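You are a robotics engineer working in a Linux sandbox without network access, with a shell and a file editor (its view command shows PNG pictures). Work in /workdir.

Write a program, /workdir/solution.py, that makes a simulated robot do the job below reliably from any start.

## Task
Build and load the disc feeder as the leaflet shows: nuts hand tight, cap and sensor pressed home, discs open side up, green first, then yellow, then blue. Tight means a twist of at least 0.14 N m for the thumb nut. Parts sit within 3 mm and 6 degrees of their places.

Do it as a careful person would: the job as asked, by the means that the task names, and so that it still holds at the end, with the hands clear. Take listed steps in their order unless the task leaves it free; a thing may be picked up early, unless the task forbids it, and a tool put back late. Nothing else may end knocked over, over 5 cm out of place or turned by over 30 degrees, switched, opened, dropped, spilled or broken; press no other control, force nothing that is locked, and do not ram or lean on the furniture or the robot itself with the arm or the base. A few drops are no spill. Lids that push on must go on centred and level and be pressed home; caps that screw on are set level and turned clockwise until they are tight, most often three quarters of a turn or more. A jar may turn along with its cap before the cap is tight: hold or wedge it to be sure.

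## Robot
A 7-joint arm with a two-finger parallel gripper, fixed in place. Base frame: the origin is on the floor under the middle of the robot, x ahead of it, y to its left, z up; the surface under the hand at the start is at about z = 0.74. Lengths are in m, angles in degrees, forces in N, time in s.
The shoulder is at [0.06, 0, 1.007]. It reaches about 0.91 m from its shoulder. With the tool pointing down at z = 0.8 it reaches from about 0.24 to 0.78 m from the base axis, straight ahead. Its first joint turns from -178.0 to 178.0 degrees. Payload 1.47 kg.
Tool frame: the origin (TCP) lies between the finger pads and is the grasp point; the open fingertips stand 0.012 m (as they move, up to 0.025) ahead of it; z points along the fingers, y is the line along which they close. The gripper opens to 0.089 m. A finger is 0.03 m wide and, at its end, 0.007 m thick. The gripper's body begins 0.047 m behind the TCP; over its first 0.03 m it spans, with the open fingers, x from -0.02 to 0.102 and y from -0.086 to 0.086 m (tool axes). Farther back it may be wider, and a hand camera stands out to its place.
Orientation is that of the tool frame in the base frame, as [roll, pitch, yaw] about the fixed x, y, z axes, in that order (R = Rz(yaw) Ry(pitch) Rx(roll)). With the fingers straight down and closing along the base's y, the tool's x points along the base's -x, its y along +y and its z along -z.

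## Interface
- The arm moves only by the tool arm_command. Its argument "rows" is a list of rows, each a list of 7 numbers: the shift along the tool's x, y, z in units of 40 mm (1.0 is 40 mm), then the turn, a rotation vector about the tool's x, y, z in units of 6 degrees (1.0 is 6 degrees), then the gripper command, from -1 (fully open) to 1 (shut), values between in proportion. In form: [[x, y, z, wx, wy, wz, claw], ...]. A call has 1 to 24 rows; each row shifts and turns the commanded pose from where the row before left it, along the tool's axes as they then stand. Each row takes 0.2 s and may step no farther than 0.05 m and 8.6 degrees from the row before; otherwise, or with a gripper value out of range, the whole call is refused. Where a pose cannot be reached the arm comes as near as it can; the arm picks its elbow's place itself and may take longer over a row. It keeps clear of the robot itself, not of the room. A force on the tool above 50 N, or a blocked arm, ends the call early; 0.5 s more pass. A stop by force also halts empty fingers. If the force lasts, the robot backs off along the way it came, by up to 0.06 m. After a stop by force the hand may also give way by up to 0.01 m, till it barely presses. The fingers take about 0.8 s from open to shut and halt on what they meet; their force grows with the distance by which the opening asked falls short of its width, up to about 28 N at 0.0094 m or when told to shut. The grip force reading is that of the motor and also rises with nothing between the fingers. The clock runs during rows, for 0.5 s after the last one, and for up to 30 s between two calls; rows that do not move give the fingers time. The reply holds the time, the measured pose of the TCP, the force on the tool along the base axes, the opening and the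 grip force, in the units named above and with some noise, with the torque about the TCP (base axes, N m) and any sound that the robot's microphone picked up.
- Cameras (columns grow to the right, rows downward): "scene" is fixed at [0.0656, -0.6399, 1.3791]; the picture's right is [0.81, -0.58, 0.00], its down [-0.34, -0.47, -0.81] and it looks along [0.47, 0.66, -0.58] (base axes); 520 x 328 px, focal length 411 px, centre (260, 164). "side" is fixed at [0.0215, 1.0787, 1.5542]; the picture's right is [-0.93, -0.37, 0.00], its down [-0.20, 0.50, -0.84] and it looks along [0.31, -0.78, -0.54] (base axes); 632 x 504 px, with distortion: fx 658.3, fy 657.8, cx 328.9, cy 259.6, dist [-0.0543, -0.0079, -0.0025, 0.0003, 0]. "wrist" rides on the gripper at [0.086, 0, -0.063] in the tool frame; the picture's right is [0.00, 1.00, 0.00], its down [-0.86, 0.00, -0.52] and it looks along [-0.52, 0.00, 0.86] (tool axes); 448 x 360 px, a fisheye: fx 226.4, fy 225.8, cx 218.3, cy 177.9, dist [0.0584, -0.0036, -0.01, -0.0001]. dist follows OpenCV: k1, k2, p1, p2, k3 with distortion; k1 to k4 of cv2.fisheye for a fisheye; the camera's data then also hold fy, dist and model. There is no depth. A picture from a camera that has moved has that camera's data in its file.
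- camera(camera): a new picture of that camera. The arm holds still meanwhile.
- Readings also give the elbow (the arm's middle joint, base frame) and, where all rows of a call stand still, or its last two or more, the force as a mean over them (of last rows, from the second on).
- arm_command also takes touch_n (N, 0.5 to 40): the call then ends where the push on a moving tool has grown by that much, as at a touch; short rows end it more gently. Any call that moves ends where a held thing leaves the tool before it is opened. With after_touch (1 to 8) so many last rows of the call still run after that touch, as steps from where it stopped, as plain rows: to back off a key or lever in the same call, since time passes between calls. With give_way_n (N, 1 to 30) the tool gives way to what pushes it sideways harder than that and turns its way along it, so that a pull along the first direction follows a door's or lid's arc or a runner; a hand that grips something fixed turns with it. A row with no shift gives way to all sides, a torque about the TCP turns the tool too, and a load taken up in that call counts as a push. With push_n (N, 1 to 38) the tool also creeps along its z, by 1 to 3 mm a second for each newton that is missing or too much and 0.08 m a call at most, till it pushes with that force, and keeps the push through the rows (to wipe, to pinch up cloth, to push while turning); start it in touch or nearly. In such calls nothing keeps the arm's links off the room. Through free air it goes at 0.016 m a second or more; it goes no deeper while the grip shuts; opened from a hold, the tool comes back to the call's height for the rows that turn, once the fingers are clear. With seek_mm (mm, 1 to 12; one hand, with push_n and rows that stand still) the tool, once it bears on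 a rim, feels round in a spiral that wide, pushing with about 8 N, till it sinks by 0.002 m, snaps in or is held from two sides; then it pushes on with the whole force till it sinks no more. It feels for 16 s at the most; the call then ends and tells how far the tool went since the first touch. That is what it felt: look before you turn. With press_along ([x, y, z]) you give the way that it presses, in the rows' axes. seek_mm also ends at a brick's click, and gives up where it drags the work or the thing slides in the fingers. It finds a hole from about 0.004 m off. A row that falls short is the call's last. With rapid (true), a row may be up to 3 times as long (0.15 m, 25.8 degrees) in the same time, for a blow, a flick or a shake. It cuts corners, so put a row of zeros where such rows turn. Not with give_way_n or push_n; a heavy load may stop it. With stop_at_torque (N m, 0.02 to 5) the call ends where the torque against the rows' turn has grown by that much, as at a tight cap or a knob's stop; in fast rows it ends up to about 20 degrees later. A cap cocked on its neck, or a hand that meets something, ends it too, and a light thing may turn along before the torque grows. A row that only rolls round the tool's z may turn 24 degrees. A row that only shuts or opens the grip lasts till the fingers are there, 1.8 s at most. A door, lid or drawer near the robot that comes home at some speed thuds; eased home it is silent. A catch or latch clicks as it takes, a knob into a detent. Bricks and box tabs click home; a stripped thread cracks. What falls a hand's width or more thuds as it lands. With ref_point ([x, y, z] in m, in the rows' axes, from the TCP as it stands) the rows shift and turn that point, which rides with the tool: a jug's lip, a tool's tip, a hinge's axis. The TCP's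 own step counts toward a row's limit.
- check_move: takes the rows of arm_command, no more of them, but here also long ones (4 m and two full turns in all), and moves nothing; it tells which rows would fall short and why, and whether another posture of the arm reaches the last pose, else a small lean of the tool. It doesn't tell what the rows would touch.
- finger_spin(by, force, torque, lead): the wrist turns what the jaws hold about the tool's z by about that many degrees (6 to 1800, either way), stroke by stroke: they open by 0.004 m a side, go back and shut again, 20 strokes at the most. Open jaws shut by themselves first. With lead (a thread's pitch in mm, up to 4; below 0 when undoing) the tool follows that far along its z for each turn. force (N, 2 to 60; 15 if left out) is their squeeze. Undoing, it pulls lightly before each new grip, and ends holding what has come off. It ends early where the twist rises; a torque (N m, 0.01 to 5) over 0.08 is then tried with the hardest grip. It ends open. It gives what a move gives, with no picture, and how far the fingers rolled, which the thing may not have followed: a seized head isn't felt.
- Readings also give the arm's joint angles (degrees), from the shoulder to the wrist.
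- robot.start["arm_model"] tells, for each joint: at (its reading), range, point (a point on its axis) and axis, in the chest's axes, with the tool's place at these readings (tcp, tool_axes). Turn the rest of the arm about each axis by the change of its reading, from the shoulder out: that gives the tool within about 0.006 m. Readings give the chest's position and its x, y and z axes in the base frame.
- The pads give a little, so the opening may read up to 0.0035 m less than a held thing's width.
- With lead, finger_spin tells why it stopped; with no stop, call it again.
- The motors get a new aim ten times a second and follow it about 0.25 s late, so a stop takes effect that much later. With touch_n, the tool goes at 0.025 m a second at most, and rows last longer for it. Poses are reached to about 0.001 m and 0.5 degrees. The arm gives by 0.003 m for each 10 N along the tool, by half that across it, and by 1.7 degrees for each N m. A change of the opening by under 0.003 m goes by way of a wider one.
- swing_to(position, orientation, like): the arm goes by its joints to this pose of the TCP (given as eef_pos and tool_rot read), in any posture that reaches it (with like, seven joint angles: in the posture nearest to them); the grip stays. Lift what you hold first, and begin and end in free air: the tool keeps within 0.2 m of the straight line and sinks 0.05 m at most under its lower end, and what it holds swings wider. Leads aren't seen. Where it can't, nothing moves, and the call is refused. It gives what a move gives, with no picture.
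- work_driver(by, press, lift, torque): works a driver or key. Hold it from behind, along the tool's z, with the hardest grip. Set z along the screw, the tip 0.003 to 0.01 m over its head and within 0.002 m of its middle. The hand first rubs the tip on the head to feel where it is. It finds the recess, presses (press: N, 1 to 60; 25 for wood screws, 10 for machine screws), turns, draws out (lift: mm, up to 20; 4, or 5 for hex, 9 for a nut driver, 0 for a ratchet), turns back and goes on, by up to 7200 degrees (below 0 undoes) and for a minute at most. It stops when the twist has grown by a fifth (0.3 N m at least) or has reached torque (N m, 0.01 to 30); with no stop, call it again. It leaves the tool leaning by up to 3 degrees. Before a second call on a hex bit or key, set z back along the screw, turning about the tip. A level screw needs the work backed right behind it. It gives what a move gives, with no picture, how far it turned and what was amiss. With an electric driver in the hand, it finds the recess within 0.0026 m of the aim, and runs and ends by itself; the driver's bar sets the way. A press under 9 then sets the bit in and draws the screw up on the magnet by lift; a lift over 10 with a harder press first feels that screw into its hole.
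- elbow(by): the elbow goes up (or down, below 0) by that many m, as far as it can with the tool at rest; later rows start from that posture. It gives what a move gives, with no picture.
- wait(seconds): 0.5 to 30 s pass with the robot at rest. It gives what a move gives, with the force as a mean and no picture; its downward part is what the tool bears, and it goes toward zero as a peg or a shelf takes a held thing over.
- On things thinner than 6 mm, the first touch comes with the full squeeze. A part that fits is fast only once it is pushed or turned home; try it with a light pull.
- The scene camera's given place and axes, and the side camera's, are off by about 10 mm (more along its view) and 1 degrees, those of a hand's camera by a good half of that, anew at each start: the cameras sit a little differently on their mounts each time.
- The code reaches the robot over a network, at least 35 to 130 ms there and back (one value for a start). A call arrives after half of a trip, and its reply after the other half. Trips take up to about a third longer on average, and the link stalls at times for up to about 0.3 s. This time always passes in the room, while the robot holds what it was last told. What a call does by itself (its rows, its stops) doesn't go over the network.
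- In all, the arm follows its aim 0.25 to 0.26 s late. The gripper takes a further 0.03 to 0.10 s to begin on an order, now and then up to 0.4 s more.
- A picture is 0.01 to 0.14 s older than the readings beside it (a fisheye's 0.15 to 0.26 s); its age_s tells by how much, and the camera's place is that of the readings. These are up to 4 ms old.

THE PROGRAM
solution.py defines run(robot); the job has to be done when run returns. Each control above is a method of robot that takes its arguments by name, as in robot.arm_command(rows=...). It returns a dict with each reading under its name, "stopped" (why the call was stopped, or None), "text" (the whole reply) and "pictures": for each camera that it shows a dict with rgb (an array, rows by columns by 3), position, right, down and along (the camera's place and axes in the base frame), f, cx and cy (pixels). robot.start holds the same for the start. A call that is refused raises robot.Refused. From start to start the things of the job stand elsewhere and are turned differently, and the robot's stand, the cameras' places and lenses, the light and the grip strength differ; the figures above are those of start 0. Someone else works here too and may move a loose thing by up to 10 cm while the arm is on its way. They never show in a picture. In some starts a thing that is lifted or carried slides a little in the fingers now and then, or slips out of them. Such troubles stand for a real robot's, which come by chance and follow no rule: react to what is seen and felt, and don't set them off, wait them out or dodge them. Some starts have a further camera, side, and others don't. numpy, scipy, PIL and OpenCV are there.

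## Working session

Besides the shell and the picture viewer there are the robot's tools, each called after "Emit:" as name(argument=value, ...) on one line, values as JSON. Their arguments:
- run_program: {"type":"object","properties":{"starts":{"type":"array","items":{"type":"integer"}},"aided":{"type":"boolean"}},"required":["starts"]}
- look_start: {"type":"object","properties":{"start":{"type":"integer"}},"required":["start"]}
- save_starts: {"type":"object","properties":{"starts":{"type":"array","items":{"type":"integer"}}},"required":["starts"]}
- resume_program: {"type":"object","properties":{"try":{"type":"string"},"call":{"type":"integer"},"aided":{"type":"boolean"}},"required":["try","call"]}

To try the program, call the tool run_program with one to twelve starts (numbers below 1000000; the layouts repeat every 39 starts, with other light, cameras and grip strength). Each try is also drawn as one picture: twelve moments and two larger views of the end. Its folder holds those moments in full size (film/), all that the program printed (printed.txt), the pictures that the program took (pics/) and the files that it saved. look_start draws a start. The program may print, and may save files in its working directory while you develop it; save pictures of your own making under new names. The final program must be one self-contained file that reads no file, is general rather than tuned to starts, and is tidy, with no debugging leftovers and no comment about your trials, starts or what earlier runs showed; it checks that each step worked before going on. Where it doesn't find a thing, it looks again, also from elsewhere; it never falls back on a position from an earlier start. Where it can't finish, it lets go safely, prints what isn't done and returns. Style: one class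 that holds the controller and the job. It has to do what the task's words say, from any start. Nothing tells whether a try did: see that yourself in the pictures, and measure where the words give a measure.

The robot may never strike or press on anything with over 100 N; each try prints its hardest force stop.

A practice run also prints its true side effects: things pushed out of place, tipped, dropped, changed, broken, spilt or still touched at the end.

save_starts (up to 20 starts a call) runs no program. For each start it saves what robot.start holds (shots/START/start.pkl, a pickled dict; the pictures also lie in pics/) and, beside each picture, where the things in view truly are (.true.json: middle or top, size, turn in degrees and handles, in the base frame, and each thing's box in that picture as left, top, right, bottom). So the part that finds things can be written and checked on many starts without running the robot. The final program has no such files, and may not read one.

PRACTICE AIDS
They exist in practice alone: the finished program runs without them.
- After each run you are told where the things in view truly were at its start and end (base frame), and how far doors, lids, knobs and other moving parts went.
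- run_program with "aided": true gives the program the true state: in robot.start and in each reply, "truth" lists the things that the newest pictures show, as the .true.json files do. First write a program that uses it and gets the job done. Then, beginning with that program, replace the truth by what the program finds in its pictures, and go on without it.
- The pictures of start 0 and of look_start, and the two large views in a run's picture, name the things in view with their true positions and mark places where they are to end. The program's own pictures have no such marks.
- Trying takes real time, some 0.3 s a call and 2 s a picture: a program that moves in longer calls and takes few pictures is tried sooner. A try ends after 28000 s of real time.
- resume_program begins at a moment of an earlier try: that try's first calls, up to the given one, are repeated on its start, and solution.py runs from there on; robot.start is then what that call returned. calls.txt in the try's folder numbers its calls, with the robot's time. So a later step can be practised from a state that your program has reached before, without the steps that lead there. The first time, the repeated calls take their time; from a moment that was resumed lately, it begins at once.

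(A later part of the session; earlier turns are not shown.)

View /workdir/tmp/a.png

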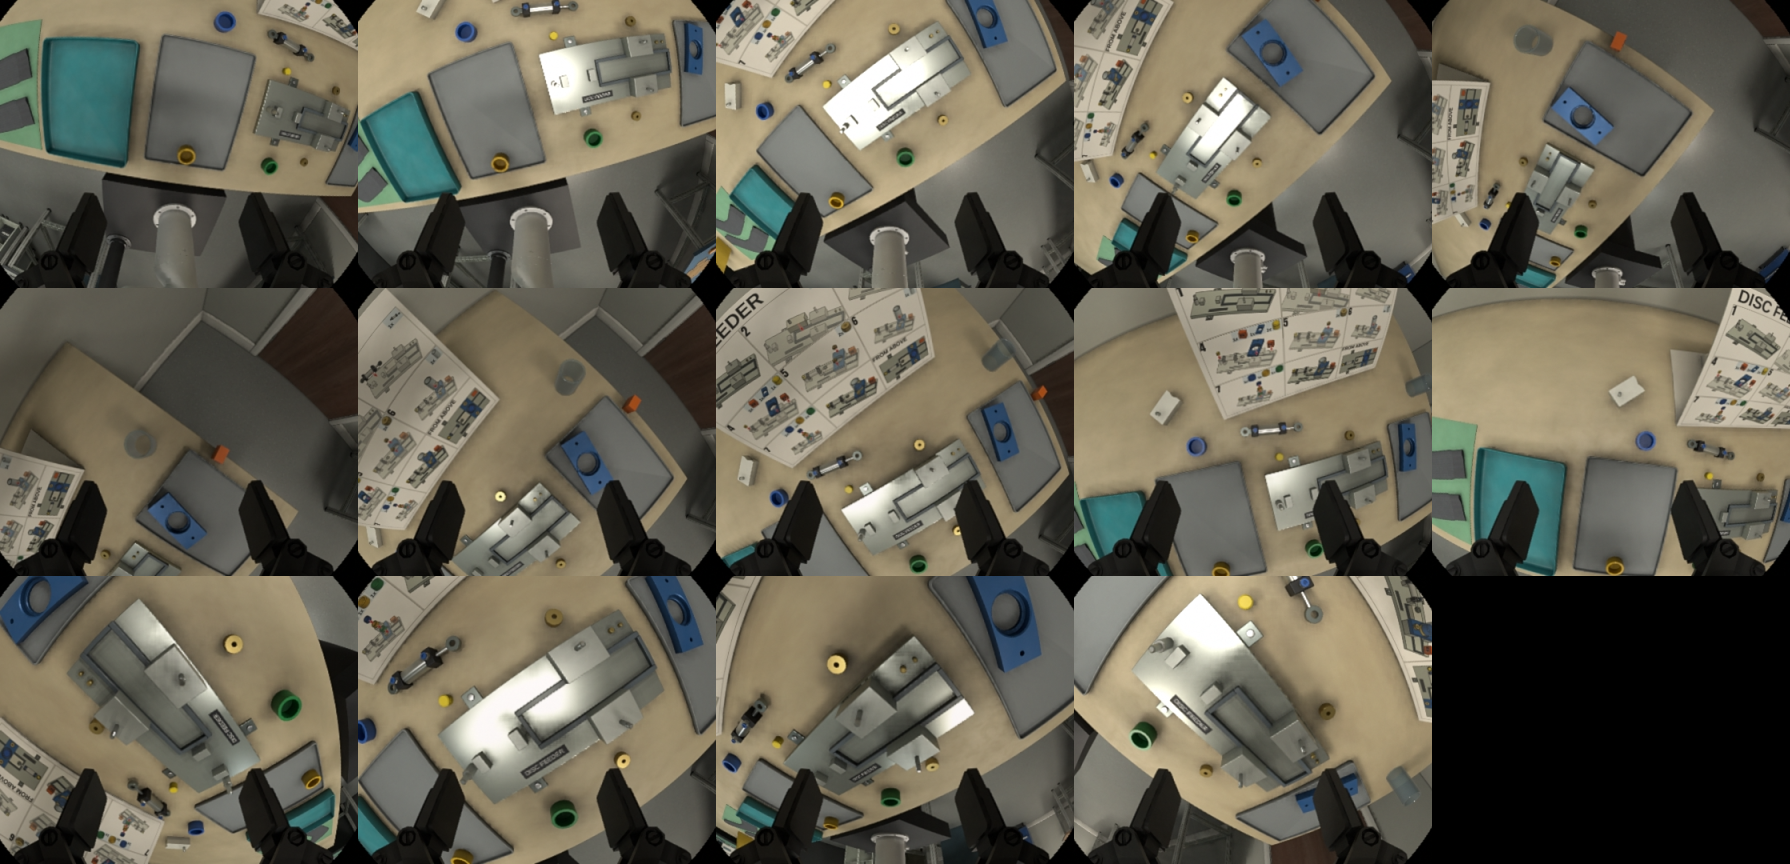

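```bash
cd /workdir && ls -la . dev dev/src runs tmp && cat solution.py
```

```text
.:
total 44
drwxr-xr-x  8 agent agent 4096 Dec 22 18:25 .
drwxr-xr-x 22 root  root  4096 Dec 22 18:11 ..
drwxr-xr-x  3 agent agent 4096 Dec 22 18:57 dev
drwxr-xr-x  2 agent agent 4096 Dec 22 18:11 pics
drwxr-xr-x  9 agent agent 4096 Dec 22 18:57 runs
drwxr-xr-x 41 agent agent 4096 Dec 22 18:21 shots
-rw-r--r--  1 agent agent 4234 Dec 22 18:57 solution.py
drwxr-xr-x  3 agent agent 4096 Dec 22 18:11 start0
drwxr-xr-x  2 agent agent 4096 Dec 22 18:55 tmp

dev:
total 68
drwxr-xr-x 3 agent agent 4096 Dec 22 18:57 .
drwxr-xr-x 8 agent agent 4096 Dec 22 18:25 ..
-rw-r--r-- 1 agent agent 2223 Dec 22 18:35 ba.py
-rw-r--r-- 1 agent agent 2451 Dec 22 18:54 feed0.py
-rw-r--r-- 1 agent agent 2292 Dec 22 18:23 lib0.py
-rw-r--r-- 1 agent agent 1905 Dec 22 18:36 m_base.py
-rw-r--r-- 1 agent agent  603 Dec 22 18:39 m_base2.py
-rw-r--r-- 1 agent agent  570 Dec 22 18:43 m_base3.py
-rw-r--r-- 1 agent agent  581 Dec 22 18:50 m_base4.py
-rw-r--r-- 1 agent agent 2477 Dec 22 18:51 m_parts.py
-rw-r--r-- 1 agent agent 6661 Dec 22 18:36 meas.py
-rw-r--r-- 1 agent agent  870 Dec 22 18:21 mont.py
-rw-r--r-- 1 agent agent 1533 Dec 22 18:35 ortho.py
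drwxr-xr-x 2 agent agent 4096 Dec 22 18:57 src
-rw-r--r-- 1 agent agent 1010 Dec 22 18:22 stats.py
-rw-r--r-- 1 agent agent 2880 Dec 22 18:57 surv.py

dev/src:
total 8
drwxr-xr-x 2 agent agent 4096 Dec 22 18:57 .
drwxr-xr-x 3 agent agent 4096 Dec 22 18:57 ..

runs:
total 36
drwxr-xr-x 9 agent agent 4096 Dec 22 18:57 .
drwxr-xr-x 8 agent agent 4096 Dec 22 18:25 ..
drwxr-xr-x 4 agent agent 4096 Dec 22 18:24 003_start0
drwxr-xr-x 4 agent agent 4096 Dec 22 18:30 004_start0
drwxr-xr-x 4 agent agent 4096 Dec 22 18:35 005_start0
drwxr-xr-x 4 agent agent 4096 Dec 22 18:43 006_start0
drwxr-xr-x 4 agent agent 4096 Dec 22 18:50 007_start0
drwxr-xr-x 4 agent agent 4096 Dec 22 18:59 008_start0
drwxr-xr-x 4 agent agent 4096 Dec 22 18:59 008_start2

tmp:
total 9368
drwxr-xr-x 2 agent agent    4096 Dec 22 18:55 .
drwxr-xr-x 8 agent agent    4096 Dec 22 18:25 ..
-rw-r--r-- 1 agent agent 2081429 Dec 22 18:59 a.png
-rw-r--r-- 1 agent agent 2161945 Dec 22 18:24 b.png
-rw-r--r-- 1 agent agent 2633918 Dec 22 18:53 c.png
-rw-r--r-- 1 agent agent     176 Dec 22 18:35 cal0.npy
-rw-r--r-- 1 agent agent 2671613 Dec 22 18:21 d.png
-rw-r--r-- 1 agent agent    2513 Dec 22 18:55 feed0.pkl
-rw-r--r-- 1 agent agent    4656 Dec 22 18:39 gbase.pkl
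-rw-r--r-- 1 agent agent    1394 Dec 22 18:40 gbase2.pkl
-rw-r--r-- 1 agent agent    1316 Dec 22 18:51 gbase4.pkl
import numpy as np, cv2, pickle
from scipy.spatial.transform import Rotation as Rot
FEED=[[0.472, 0.063, 270, 0.323, 0.208], [0.421, 0.123, 270, 0.254, 0.226], [0.427, -0.291, 270, 0.677, 0.043], [0.43, 0.441, 315, 0.188, 0.443], [0.136, 0.513, 0, 0.184, 0.368], [0.316, 0.411, 315, 0.137, 0.659], [0.466, 0.273, 315, 0.284, 0.216], [0.457, 0.33, 315, 0.398, 0.748], [0.43, 0.375, 315, 0.166, 0.484], [0.412, 0.462, 315, 0.18, 0.648], [0.466, 0.414, 315, 0.262, 0.435], [0.364, 0.372, 315, 0.114, 0.624], [0.517, 0.24, 315, 0.338, 0.197], [0.391, 0.342, 315, 0.148, 0.439], [0.49, 0.249, 315, 0.431, 0.705], [0.52, 0.009, 270, 0.317, 0.328], [0.469, -0.036, 270, 0.354, 0.289], [0.439, -0.399, 225, 0.367, -0.235], [0.343, 0.45, 315, 0.187, 0.378], [0.442, 0.375, 315, 0.191, 0.598], [0.436, 0.303, 315, 0.148, 0.442], [0.52, 0.363, 315, 0.186, 0.533], [0.457, 0.282, 315, 0.18, 0.295], [0.421, 0.438, 315, 0.122, 0.633], [0.472, 0.012, 270, 0.343, 0.111], [0.583, 0.165, 315, 0.463, 0.08], [0.463, -0.129, 270, 0.349, 0.24], [0.427, 0.114, 270, 0.443, 0.471], [0.361, 0.372, 315, 0.129, 0.619], [0.382, 0.33, 315, 0.117, 0.517], [0.469, -0.096, 270, 0.331, 0.256], [0.457, 0.03, 270, 0.365, 0.152], [0.457, 0.279, 315, 0.442, 0.684], [0.538, 0.357, 315, 0.247, 0.578], [0.469, 0.348, 315, 0.267, 0.326], [0.445, 0.378, 315, 0.176, 0.602], [0.454, -0.084, 270, 0.354, 0.239], [0.565, 0.165, 315, 0.541, 0.361], [0.421, 0.381, 315, 0.274, 0.316]]
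def frame(p=(0,0,0),rv=(0,0,0)):
    T=np.eye(4);T[:3,:3]=Rot.from_rotvec(rv,degrees=True).as_matrix();T[:3,3]=p;return T
def hand(p,yaw,tilt=0): return frame(p,(0,0,yaw))@frame(rv=(180,0,0))@frame(rv=(0,tilt,0))
def az(p): return np.degrees(np.arctan2(p[1],p[0]-60))
def span(T):
    s=np.linalg.solve(T,[60,0,1007,1])[:3]; return np.hypot(np.hypot(s[0],s[1])-76,s[2]+247)
def run(robot):
    key=tuple(np.round(robot.start['eef_pos'][:2],1)); import os
    F=min(FEED,key=lambda f:np.hypot(*(np.array(f[3:5])-[t['centre'] for t in robot.start['truth']['things'] if t['name']=='pusher block'][0][:2]))) if isinstance(robot.start['truth'],dict) else min(FEED,key=lambda f:np.hypot(*(np.array(f[3:5])-[t['centre'] for t in robot.start['truth'] if t['name']=='pusher block'][0][:2])))
    W=frame((F[0]*1e3,F[1]*1e3,740),(0,0,F[2]));V=[];S={'last':robot.start}
    def cur():
        T=np.eye(4);T[:3,:3]=Rot.from_euler('xyz',S['last']['tool_rot'],degrees=True).as_matrix();T[:3,3]=np.array(S['last']['eef_pos'])*1e3;return T
    def go(T):
        C=cur();rv=Rot.from_matrix(C[:3,:3].T@T[:3,:3]).as_rotvec(degrees=True);d=T[:3,3]-C[:3,3];n=int(max(1,np.ceil(np.linalg.norm(d)/45),np.ceil(np.linalg.norm(rv)/8)));rows=[];R=C[:3,:3]
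        for i in range(n): rows.append([*map(float,R.T@d/n/40),*map(float,rv/n/6),-1]);R=R@Rot.from_rotvec(rv/n,degrees=True).as_matrix()
        for i in range(0,n,24): S['last']=robot.arm_command(rows=rows[i:i+24])
    def snap(tag,T):
        S['last']=robot.wait(seconds=0.5);p=dict(robot.camera(camera='wrist')['pictures']['wrist']);p.update(tag=tag,tool=cur(),gap=S['last']['finger_gap']*1e3,q=S['last']['joint angles']);V.append(p)
        e=np.linalg.norm(cur()[:3,3]-T[:3,3])
        if e>4: print(tag,'short',e,p['q'])
    poses=[]
    for xs,y,tilt in(((-360,-180,0,180,360),30,8),((360,180,0,-180,-360),120,36)):
        for x in xs:
            c=(W@[x,y,390,1])[:3]
            while True:
                T=hand(c,az(c),tilt)@frame((-86,0,63))
                if span(T)<630: break
                c[:2]+=(np.array([60,0])-c[:2])*0.02
            poses.append(T)
    T=cur();T[2,3]=max(T[2,3],1080);go(T)
    T=poses[0].copy();T[2,3]+=40;a=az(T[:3,3])
    S['last']=robot.swing_to(position=list(T[:3,3]/1e3),orientation=list(Rot.from_matrix(T[:3,:3]).as_euler('xyz',degrees=True)),like=[a,0,0,100,0,80,0])
    for T in poses: go(T);snap('survey',T)
    c=(W@[0,0,20,1])[:3];go(hand(c+[0,0,250],az(c)))
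    for x,psi,tilt,d in((0,-90,0,240),(-40,0,20,220),(50,0,-5,230),(0,90,0,240)):
        c=(W@[x,0,20,1])[:3];T=hand(c,az(c)+psi,tilt)@frame(-(np.array([86,0,-63])+d*np.array([-0.517,0,0.856])));go(T);snap('cal',T)
    pickle.dump(dict(views=V,feeder=F,start={k:v for k,v in robot.start.items() if k!='arm_model'}),open('survey.pkl','wb'))
```

```bash
cd /workdir && cat dev/meas.py && cat dev/ortho.py && cat dev/feed0.py && cat dev/mont.py && cat dev/lib0.py
```

```text
# parametric multi-view edge fit for measuring (mm)
import pickle,cv2,numpy as np
from scipy.spatial.transform import Rotation as Rot
from scipy.optimize import least_squares
from scipy.ndimage import map_coordinates
def Rc(p):
    u,_,v=np.linalg.svd(np.c_[p['right'],p['down'],p['along']]); return u@v
def cam(p,cal,dv=None):
    R0=p.setdefault('R0',Rc(p)) if 'R0' not in p else p['R0']
    R=R0@Rot.from_rotvec(np.radians(cal[3:6])).as_matrix();t=p['position']*1e3+R0@cal[:3]
    if dv is not None: R=Rot.from_rotvec(np.radians(dv[3:])).as_matrix()@R;t=t+dv[:3]
    return R,t
def proj(p,X,intr=(0,0,0,0)):
    D=p['dist'];r=np.hypot(X[...,0],X[...,1])+1e-9;t=np.arctan2(r,X[...,2]);td=t*(1+(D[0]+intr[3]*0.01)*t**2+D[1]*t**4+D[2]*t**6+D[3]*t**8)*(1+intr[0]*0.01)
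    return np.stack([p['f']*td*X[...,0]/r+p['cx']+intr[1],p['fy']*td*X[...,1]/r+p['cy']+intr[2]],-1)
class M:
    def __init__(s,eye,cnt): s.P=[];s.T=[];s.sol=[];s.holes=[];s.eye=eye;s.cnt=cnt;s.k=0;s.id=[]
    def n(s,L):
        if s.k==len(s.cnt): s.cnt.append(max(2,int(L/2)))
        s.k+=1; return s.cnt[s.k-1]
    def line(s,a,b):
        a=np.array(a,float);b=np.array(b,float);L=np.linalg.norm(b-a);n=s.n(L);m=min(1.0/L,0.3);t=np.linspace(m,1-m,n)[:,None]
        s.P.append(a+(b-a)*t);s.T.append(np.tile((b-a)/L,(n,1)))
    def poly(s,pts,z):
        for a,b in zip(pts,pts[1:]+pts[:1]): s.line((*a,z),(*b,z))
    def rect(s,x0,x1,y0,y1,z): s.poly([(x0,y0),(x1,y0),(x1,y1),(x0,y1)],z)
    def box(s,x0,x1,y0,y1,z0,z1,bottom=True):
        s.rect(x0,x1,y0,y1,z1)
        if bottom: s.rect(x0,x1,y0,y1,z0)
        for x in(x0,x1):
            for y in(y0,y1): s.line((x,y,z0),(x,y,z1))
        s.sol.append(('b',x0,x1,y0,y1,z0,z1))
    def circle(s,x,y,r,z):
        n=max(10,s.n(7*r));a=np.arange(n)*2*np.pi/n
        s.P.append(np.c_[x+r*np.cos(a),y+r*np.sin(a),z+0*a]);s.T.append(np.c_[-np.sin(a),np.cos(a),0*a])
    def cyl(s,x,y,r,z0,z1,top=True,bottom=False):
        if top: s.circle(x,y,r,z1)
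        if bottom: s.circle(x,y,r,z0)
        d=s.eye[:2]-[x,y];D=np.linalg.norm(d);a=np.arctan2(d[1],d[0]);b=np.arccos(min(r/D,1))
        for q in(a+b,a-b): s.line((x+r*np.cos(q),y+r*np.sin(q),z0),(x+r*np.cos(q),y+r*np.sin(q),z1))
        s.sol.append(('c',x,y,r,z0,z1))
    def cylx(s,x0,x1,y,z,r):
        d=s.eye[1:]-[y,z];D=np.linalg.norm(d);a=np.arctan2(d[1],d[0]);b=np.arccos(min(r/D,1))
        for q in(a+b,a-b): s.line((x0,y+r*np.cos(q),z+r*np.sin(q)),(x1,y+r*np.cos(q),z+r*np.sin(q)))
        s.sol.append(('x',x0,x1,y,z,r))
    def ins(s,X,L,e):
        o=np.zeros(X.shape[:-1],bool);x,y,z=X[...,0],X[...,1],X[...,2]
        for q in L:
            if q[0]=='b': o|=(x>q[1]+e)&(x<q[2]-e)&(y>q[3]+e)&(y<q[4]-e)&(z>q[5]-abs(e))&(z<q[6]-e)
            elif q[0]=='c': o|=(np.hypot(x-q[1],y-q[2])<q[3]-e)&(z>q[4]-abs(e))&(z<q[5]-e)
            else: o|=(np.hypot(y-q[3],z-q[4])<q[5]-e)&(x>q[1])&(x<q[2])
        return o
    def vis(s):
        P=np.concatenate(s.P);d=s.eye-P;d/=np.linalg.norm(d,axis=1)[:,None]
        X=P[:,None]+d[:,None]*np.r_[0:12:0.7,12:80:2][:,None]
        return ~(s.ins(X,s.sol,0.1)&~s.ins(X,s.holes,-0.1)).any(1)
def world(g):
    R=Rot.from_euler('zyx',[g['yaw'],0,0],degrees=True).as_matrix()@Rot.from_euler('y',g.get('pitch',0),degrees=True).as_matrix();return R,np.array([g['X'],g['Y'],g['Z']])
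def getcal(g): return np.array([g['c%d'%i] for i in range(6)]),[g.get('i%d'%i,0) for i in range(4)]
def pred(build,g,p,cnt,k,full=False):
    cal,intr=getcal(g);dv=np.array([g.get('v%d_%d'%(k,i),0) for i in range(6)])
    R,t=cam(p,cal,dv);Rw,tw=world(g);eye=(t-tw)@Rw;m=M(eye,cnt);build(m,g);P=np.concatenate(m.P);A=Rw.T@R
    uv=proj(p,(P-eye)@A,intr)
    if not full: return uv
    T=proj(p,(P+0.2*np.concatenate(m.T)-eye)@A,intr)-uv;L=np.linalg.norm(T,axis=1);T/=L[:,None]
    ok=m.vis()&(uv[:,0]>8)&(uv[:,0]<440)&(uv[:,1]>5)&(uv[:,1]<300)&~((uv[:,1]>215)&(abs(uv[:,0]-222)>65))&(L>0.06)
    return uv,T,ok
def search(p,uv,T,ok,rng,sep):
    if 'fl' not in p: p['fl']=[cv2.GaussianBlur(p['rgb'][...,c].astype(np.float32),(0,0),0.5) for c in range(3)]
    N=np.c_[-T[:,1],T[:,0]];s=np.arange(-rng-1,rng+1.01,0.25)
    Q=uv[:,None,None]+N[:,None,None]*s[:,None,None]+T[:,None,None]*np.array([-1,0,1.])[:,None]
    I=np.stack([cv2.remap(f,Q[...,0].reshape(len(uv),-1).astype(np.float32),Q[...,1].reshape(len(uv),-1).astype(np.float32),cv2.INTER_CUBIC).reshape(Q.shape[:3]).mean(2) for f in p['fl']],-1)
    G=np.linalg.norm(I[:,4:]-I[:,:-4],axis=2);s=s[2:-2]
    pk=(G[:,1:-1]>G[:,:-2])&(G[:,1:-1]>=G[:,2:]);sc=G[:,1:-1]*pk*np.exp(-(s[1:-1]/rng)**2);j=sc.argmax(1)+1;i=np.arange(len(uv))
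    a,b,c=G[i,j-1],G[i,j],G[i,j+1];off=s[j]+0.25*0.5*(a-c)/np.minimum(a-2*b+c,-1e-6)
    d=uv[None]-uv[:,None];dn=abs((d*N[:,None]).sum(2));dt=abs((d*T[:,None]).sum(2))
    near=((dn>0.5)&(dn<sep)&(dt<1.8)&ok[None]).any(1)
    return uv+N*off[:,None],N,ok&(sc.max(1)>6)&~near,np.minimum(b/25,1)
def fit(build,g,free,pics,rngs=(4,3,2,1.5,1.5),sep=2.5,prior={},verbose=True):
    cnt=[]
    for rng in rngs:
        obs=[]
        for k,p in enumerate(pics):
            uv,T,ok=pred(build,g,p,cnt,k,True);obs.append(search(p,uv,T,ok,rng,sep))
        def rv(g,k):
            q,N,ok,w=obs[k];return (((pred(build,g,pics[k],cnt,k)-q)*N).sum(1)*w)[ok]
        for it in range(2):
            r0=[rv(g,k) for k in range(len(pics))];r=np.concatenate(r0);st=np.cumsum([0]+[len(a) for a in r0]);J=np.zeros((len(r),len(free)))
            for a,n in enumerate(free):
                h=dict(g);h[n]=h.get(n,0)+0.01
                for k in ([int(n[1:].split('_')[0])] if n[0]=='v' and '_' in n else range(len(pics))): J[st[k]:st[k+1],a]=(rv(h,k)-r0[k])/0.01
            dx=np.zeros(len(free));pw=np.array([prior.get(n,0) for n in free]);g0=np.array([g.get(n,0) for n in free])
            for _ in range(6):
                w=1/(1+((r+J@dx)/(rng*0.25))**2);H=J.T@(J*w[:,None])+np.diag(pw+0.05);dx=-np.linalg.solve(H,J.T@(w*r)+pw*g0)
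            for n,d in zip(free,dx): g[n]=g.get(n,0)+d
    if verbose:
        sd=np.sqrt(np.diag(np.linalg.inv(H)))*0.5
        print('n',len(r),'med',np.median(abs(r)).round(3),' '.join(f'{n}={g[n]:.2f}'+(f'(±{e:.1f})' if e>0.15 else '') for n,e in zip(free,sd) if '_' not in n))
    return g
def draw(build,g,p,k,S=4,box=None):
    uv,T,ok=pred(build,g,p,[],k,True);im=cv2.resize(np.clip(p['rgb'][:,:,::-1]*1.3,0,255).astype(np.uint8),None,fx=S,fy=S,interpolation=cv2.INTER_CUBIC)
    for q in uv[ok]: cv2.circle(im,tuple(np.round((q+0.5)*S-0.5).astype(int)),1,(0,0,255),-1)
    if box:
        c=((uv[ok].max(0)+uv[ok].min(0))/2*S).astype(int);x0=max(0,c[0]-box//2);y0=max(0,c[1]-box//2);im=im[y0:y0+box,x0:x0+box]
    return im
import pickle,cv2,numpy as np
from scipy.spatial.transform import Rotation as Rot
P=pickle.load(open('runs/004_start0/pics.pkl','rb'))
x=np.load('tmp/cal0.npy')
def Rc(p): 
    u,_,v=np.linalg.svd(np.c_[p['right'],p['down'],p['along']]); return u@v
def proj(p,X):
    R0=Rc(p);R=R0@Rot.from_rotvec(x[3:]).as_matrix();X=(X-p['position']-R0@x[:3])@R;D=p['dist']
    r=np.hypot(X[...,0],X[...,1]);t=np.arctan2(r,X[...,2]);td=t*(1+D[0]*t**2+D[1]*t**4+D[2]*t**6+D[3]*t**8)
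    return np.stack([p['f']*td*X[...,0]/r+p['cx'],p['fy']*td*X[...,1]/r+p['cy']],-1)
def plane(ids,o,eu,ev,ur,vr,s=5,grid=True,gain=1.3):
    u=np.arange(ur[0],ur[1],1/s);v=np.arange(vr[1],vr[0],-1/s);U,V=np.meshgrid(u,v)
    X=np.array(o)+(U[...,None]*np.array(eu)+V[...,None]*np.array(ev))*1e-3
    acc=0;w=1e-6
    for i in ids:
        uv=proj(P[i],X).astype(np.float32);m=((uv[...,1]<222)&(uv[...,1]>3)&(uv[...,0]>10)&(uv[...,0]<438))[...,None]
        acc=acc+m*cv2.remap(P[i]['rgb'][:,:,::-1],uv[...,0],uv[...,1],cv2.INTER_CUBIC).astype(float);w=w+m
    im=np.clip(acc/w*gain,0,255).astype(np.uint8).copy()
    if grid:
        for a in range(int(np.ceil(ur[0]/10))*10,int(ur[1]),10):
            for b in range(int(np.ceil(vr[0]/10))*10,int(vr[1]),10): cv2.circle(im,(int((a-ur[0])*s),int((vr[1]-b)*s)),1,(0,0,255),-1)
            if a%20==0: cv2.putText(im,str(a),(int((a-ur[0])*s)-8,10),0,0.35,(0,255,255),1)
        for b in range(int(np.ceil(vr[0]/10))*10,int(vr[1]),10): cv2.putText(im,str(b),(0,int((vr[1]-b)*s)+4),0,0.35,(0,255,255),1)
    return im
import pickle,cv2,numpy as np,json,glob,time
from scipy import fft
def proj(p,X):
    X=(X-p['position'])@np.c_[p['right'],p['down'],p['along']];r=np.hypot(X[...,0],X[...,1])+1e-9;m=p.get('model')
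    if m=='fisheye':
        D=p['dist'];t=np.arctan2(r,X[...,2]);d=t*(1+D[0]*t**2+D[1]*t**4+D[2]*t**6+D[3]*t**8);ok=t<1.1
    else:
        d=r/np.maximum(X[...,2],1e-3);ok=d<0.9
        if m: d=d*(1+p['dist'][0]*d**2+p['dist'][1]*d**4)
    u=p['f']*d*X[...,0]/r+p['cx'];v=p.get('fy',p['f'])*d*X[...,1]/r+p['cy'];h,w=p['rgb'].shape[:2]
    ok&=(u>2)&(u<w-3)&(v>2)&(v<h-3)
    if m=='fisheye': ok&=(v<215)
    return u.astype(np.float32),v.astype(np.float32),ok
s=0.003;xs=np.arange(-0.2,0.85,s);ys=np.arange(-0.75,0.8,s)
def field(p):
    U,V=np.meshgrid(xs,ys);u,v,ok=proj(p,np.stack([U,V,0*U+0.757],-1))
    im=np.log(cv2.remap(p['rgb'],u,v,cv2.INTER_LINEAR).astype(np.float32)+12)
    g=cv2.Sobel(im,-1,1,0)/8+1j*cv2.Sobel(im,-1,0,1)/8
    G=(g*g).sum(2)/((abs(g)**2).sum(2)+0.03**2)*ok
    return G
rects=[(-148,148,-64.5,64.5),(-42,149,-28.7,28.7),(-36,143,-22,22),(-84,-14,-55,-41)]
pts=[]
for x0,x1,y0,y1 in rects:
    c=[x0+1j*y0,x1+1j*y0,x1+1j*y1,x0+1j*y1]
    for a,b in zip(c,c[1:]+c[:1]): pts+=[(a+(b-a)*t,1j*(b-a)/abs(b-a)) for t in np.linspace(0,1,int(abs(b-a)/2))]
Z=np.array([p[0] for p in pts])*1e-3;N=np.array([p[1] for p in pts]);k=~((Z.real>0.025)&(Z.real<0.09));Z=Z[k];N=N[k]
def find(G):
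    sh=[fft.next_fast_len(n+60) for n in G.shape];F=fft.fft2(G.astype(np.complex64),sh);best=[]
    for a in range(0,360,3):
        e=np.exp(1j*np.radians(a));z=Z*e/s;T=np.zeros(sh,np.complex64);np.add.at(T,(np.round(z.imag).astype(int),np.round(z.real).astype(int)),(N*e)**2/len(Z))
        S=fft.ifft2(F*np.conj(fft.fft2(T))).real[:G.shape[0],:G.shape[1]];j,i=np.unravel_index(S.argmax(),S.shape);best.append((S[j,i],xs[i],ys[j],a))
    best.sort(reverse=True);b=best[0]
    sec=[q for q in best if np.hypot(q[1]-b[1],q[2]-b[2])>0.03 or abs((q[3]-b[3]+180)%360-180)>15][0]
    return b,sec[0]
if __name__=='__main__':
  out={}
  for st in range(39):
    d=pickle.load(open(f'shots/{st}/start.pkl','rb'));o=[find(field(p)) for p in d['pictures'].values()]
    b=max(o,key=lambda q:q[0][0]-q[1])[0];out[st]=b
    print(st,' | '.join('%.2f/%.2f %.3f %.3f %d'%(q[0][0],q[1],*q[0][1:]) for q in o),' r %.2f rel %d'%(np.hypot(b[1]-.06,b[2]),(b[3]-np.degrees(np.arctan2(b[2],b[1]-.06))+180)%360-180))
  pickle.dump(out,open('tmp/feed0.pkl','wb'))
import sys,cv2,numpy as np
def mont(files,cols,scale=1,out='tmp/m.png',labels=None):
    ims=[cv2.imread(f) if isinstance(f,str) else f for f in files]
    h=max(i.shape[0] for i in ims);w=max(i.shape[1] for i in ims)
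    rows=(len(ims)+cols-1)//cols
    H,W=int(h*scale),int(w*scale)
    M=np.zeros((H*rows,W*cols,3),np.uint8)
    for k,i in enumerate(ims):
        j=cv2.resize(i,None,fx=scale,fy=scale,interpolation=cv2.INTER_CUBIC if scale>=1 else cv2.INTER_AREA)
        j=j[:H,:W].copy()
        if labels: cv2.putText(j,str(labels[k]),(4,16),0,0.55,(0,255,255),1,cv2.LINE_AA)
        M[(k//cols)*H:(k//cols)*H+j.shape[0],(k%cols)*W:(k%cols)*W+j.shape[1]]=j
    cv2.imwrite(out,M)
if __name__=='__main__':
    mont(sys.argv[4:],int(sys.argv[2]),float(sys.argv[3]),sys.argv[1],[f.split('/')[-1][:-4] if 'shots' not in f else f.split('/')[1] for f in sys.argv[4:]])
import numpy as np, cv2, pickle
from scipy.spatial.transform import Rotation as Rot
def rpy(r): return Rot.from_euler('xyz',r,degrees=True).as_matrix()
def Rz(a): return Rot.from_euler('z',a,degrees=True).as_matrix()
def Ry(a): return Rot.from_euler('y',a,degrees=True).as_matrix()
def Rx(a): return Rot.from_euler('x',a,degrees=True).as_matrix()
DOWN=np.diag([-1.,1,-1])
def tool(yaw,tilt=0): return Rz(yaw)@Ry(-tilt)@DOWN
CAM=np.array([0.086,0,-0.063]); CAL=np.array([-0.519,0,0.855])
class Ex:
    def __init__(s,robot):
        s.r=robot; s.last=robot.start; s.grip=-1; s.pics=[]
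    @property
    def p(s): return np.array(s.last['eef_pos'])
    @property
    def R(s): return rpy(s.last['tool_rot'])
    def rows(s,p,R,step=0.04,astep=7.5):
        p0,R0=s.p,s.R
        rv=Rot.from_matrix(R0.T@R).as_rotvec()
        n=int(max(1,np.ceil(np.linalg.norm(p-p0)/step),np.ceil(np.degrees(np.linalg.norm(rv))/astep)))
        out=[];Rc=R0
        for i in range(n):
            out.append([*(Rc.T@(p-p0)/n/0.04),*(np.degrees(rv)/n/6),s.grip])
            Rc=Rc@Rot.from_rotvec(rv/n).as_matrix()
        return [[float(v) for v in r] for r in out]
    def go(s,p,R=None,step=0.04,**k):
        p=np.array(p,float); R=s.R if R is None else R
        rows=s.rows(p,R,step)
        for i in range(0,len(rows),24):
            s.last=s.r.arm_command(rows=rows[i:i+24],**k)
            if s.last['stopped']: print('stopped',s.last['stopped']); break
        print('go',np.round(p,4),'err',np.round((s.p-p)*1e3,1),round(np.degrees(Rot.from_matrix(s.R.T@R).magnitude()),2),'F',s.last['contact_force'],'gap',s.last['finger_gap'],'t',s.last['time_s'])
        return s.last
    def setgrip(s,g,n=1):
        s.grip=g; s.last=s.r.arm_command(rows=[[0,0,0,0,0,0,g]]*n); print('grip',g,s.last['finger_gap'],s.last['grasp_force'])
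    def look(s,target,dist,yaw,tilt=0,tag=None):
        R=tool(yaw,tilt); s.go(np.array(target)-R@(CAM+CAL*dist),R); return s.snap(tag)
    def snap(s,tag=None,cam='wrist'):
        r=s.r.camera(camera=cam); pic=dict(r['pictures'][cam]); pic['tag']=tag; pic['eef']=r.get('eef_pos'); pic['rot']=r.get('tool_rot'); pic['truth']=r.get('truth'); pic['gap']=r.get('finger_gap')
        s.pics.append(pic); return r
    def save(s,n='pics.pkl'): pickle.dump(s.pics,open(n,'wb'))
```

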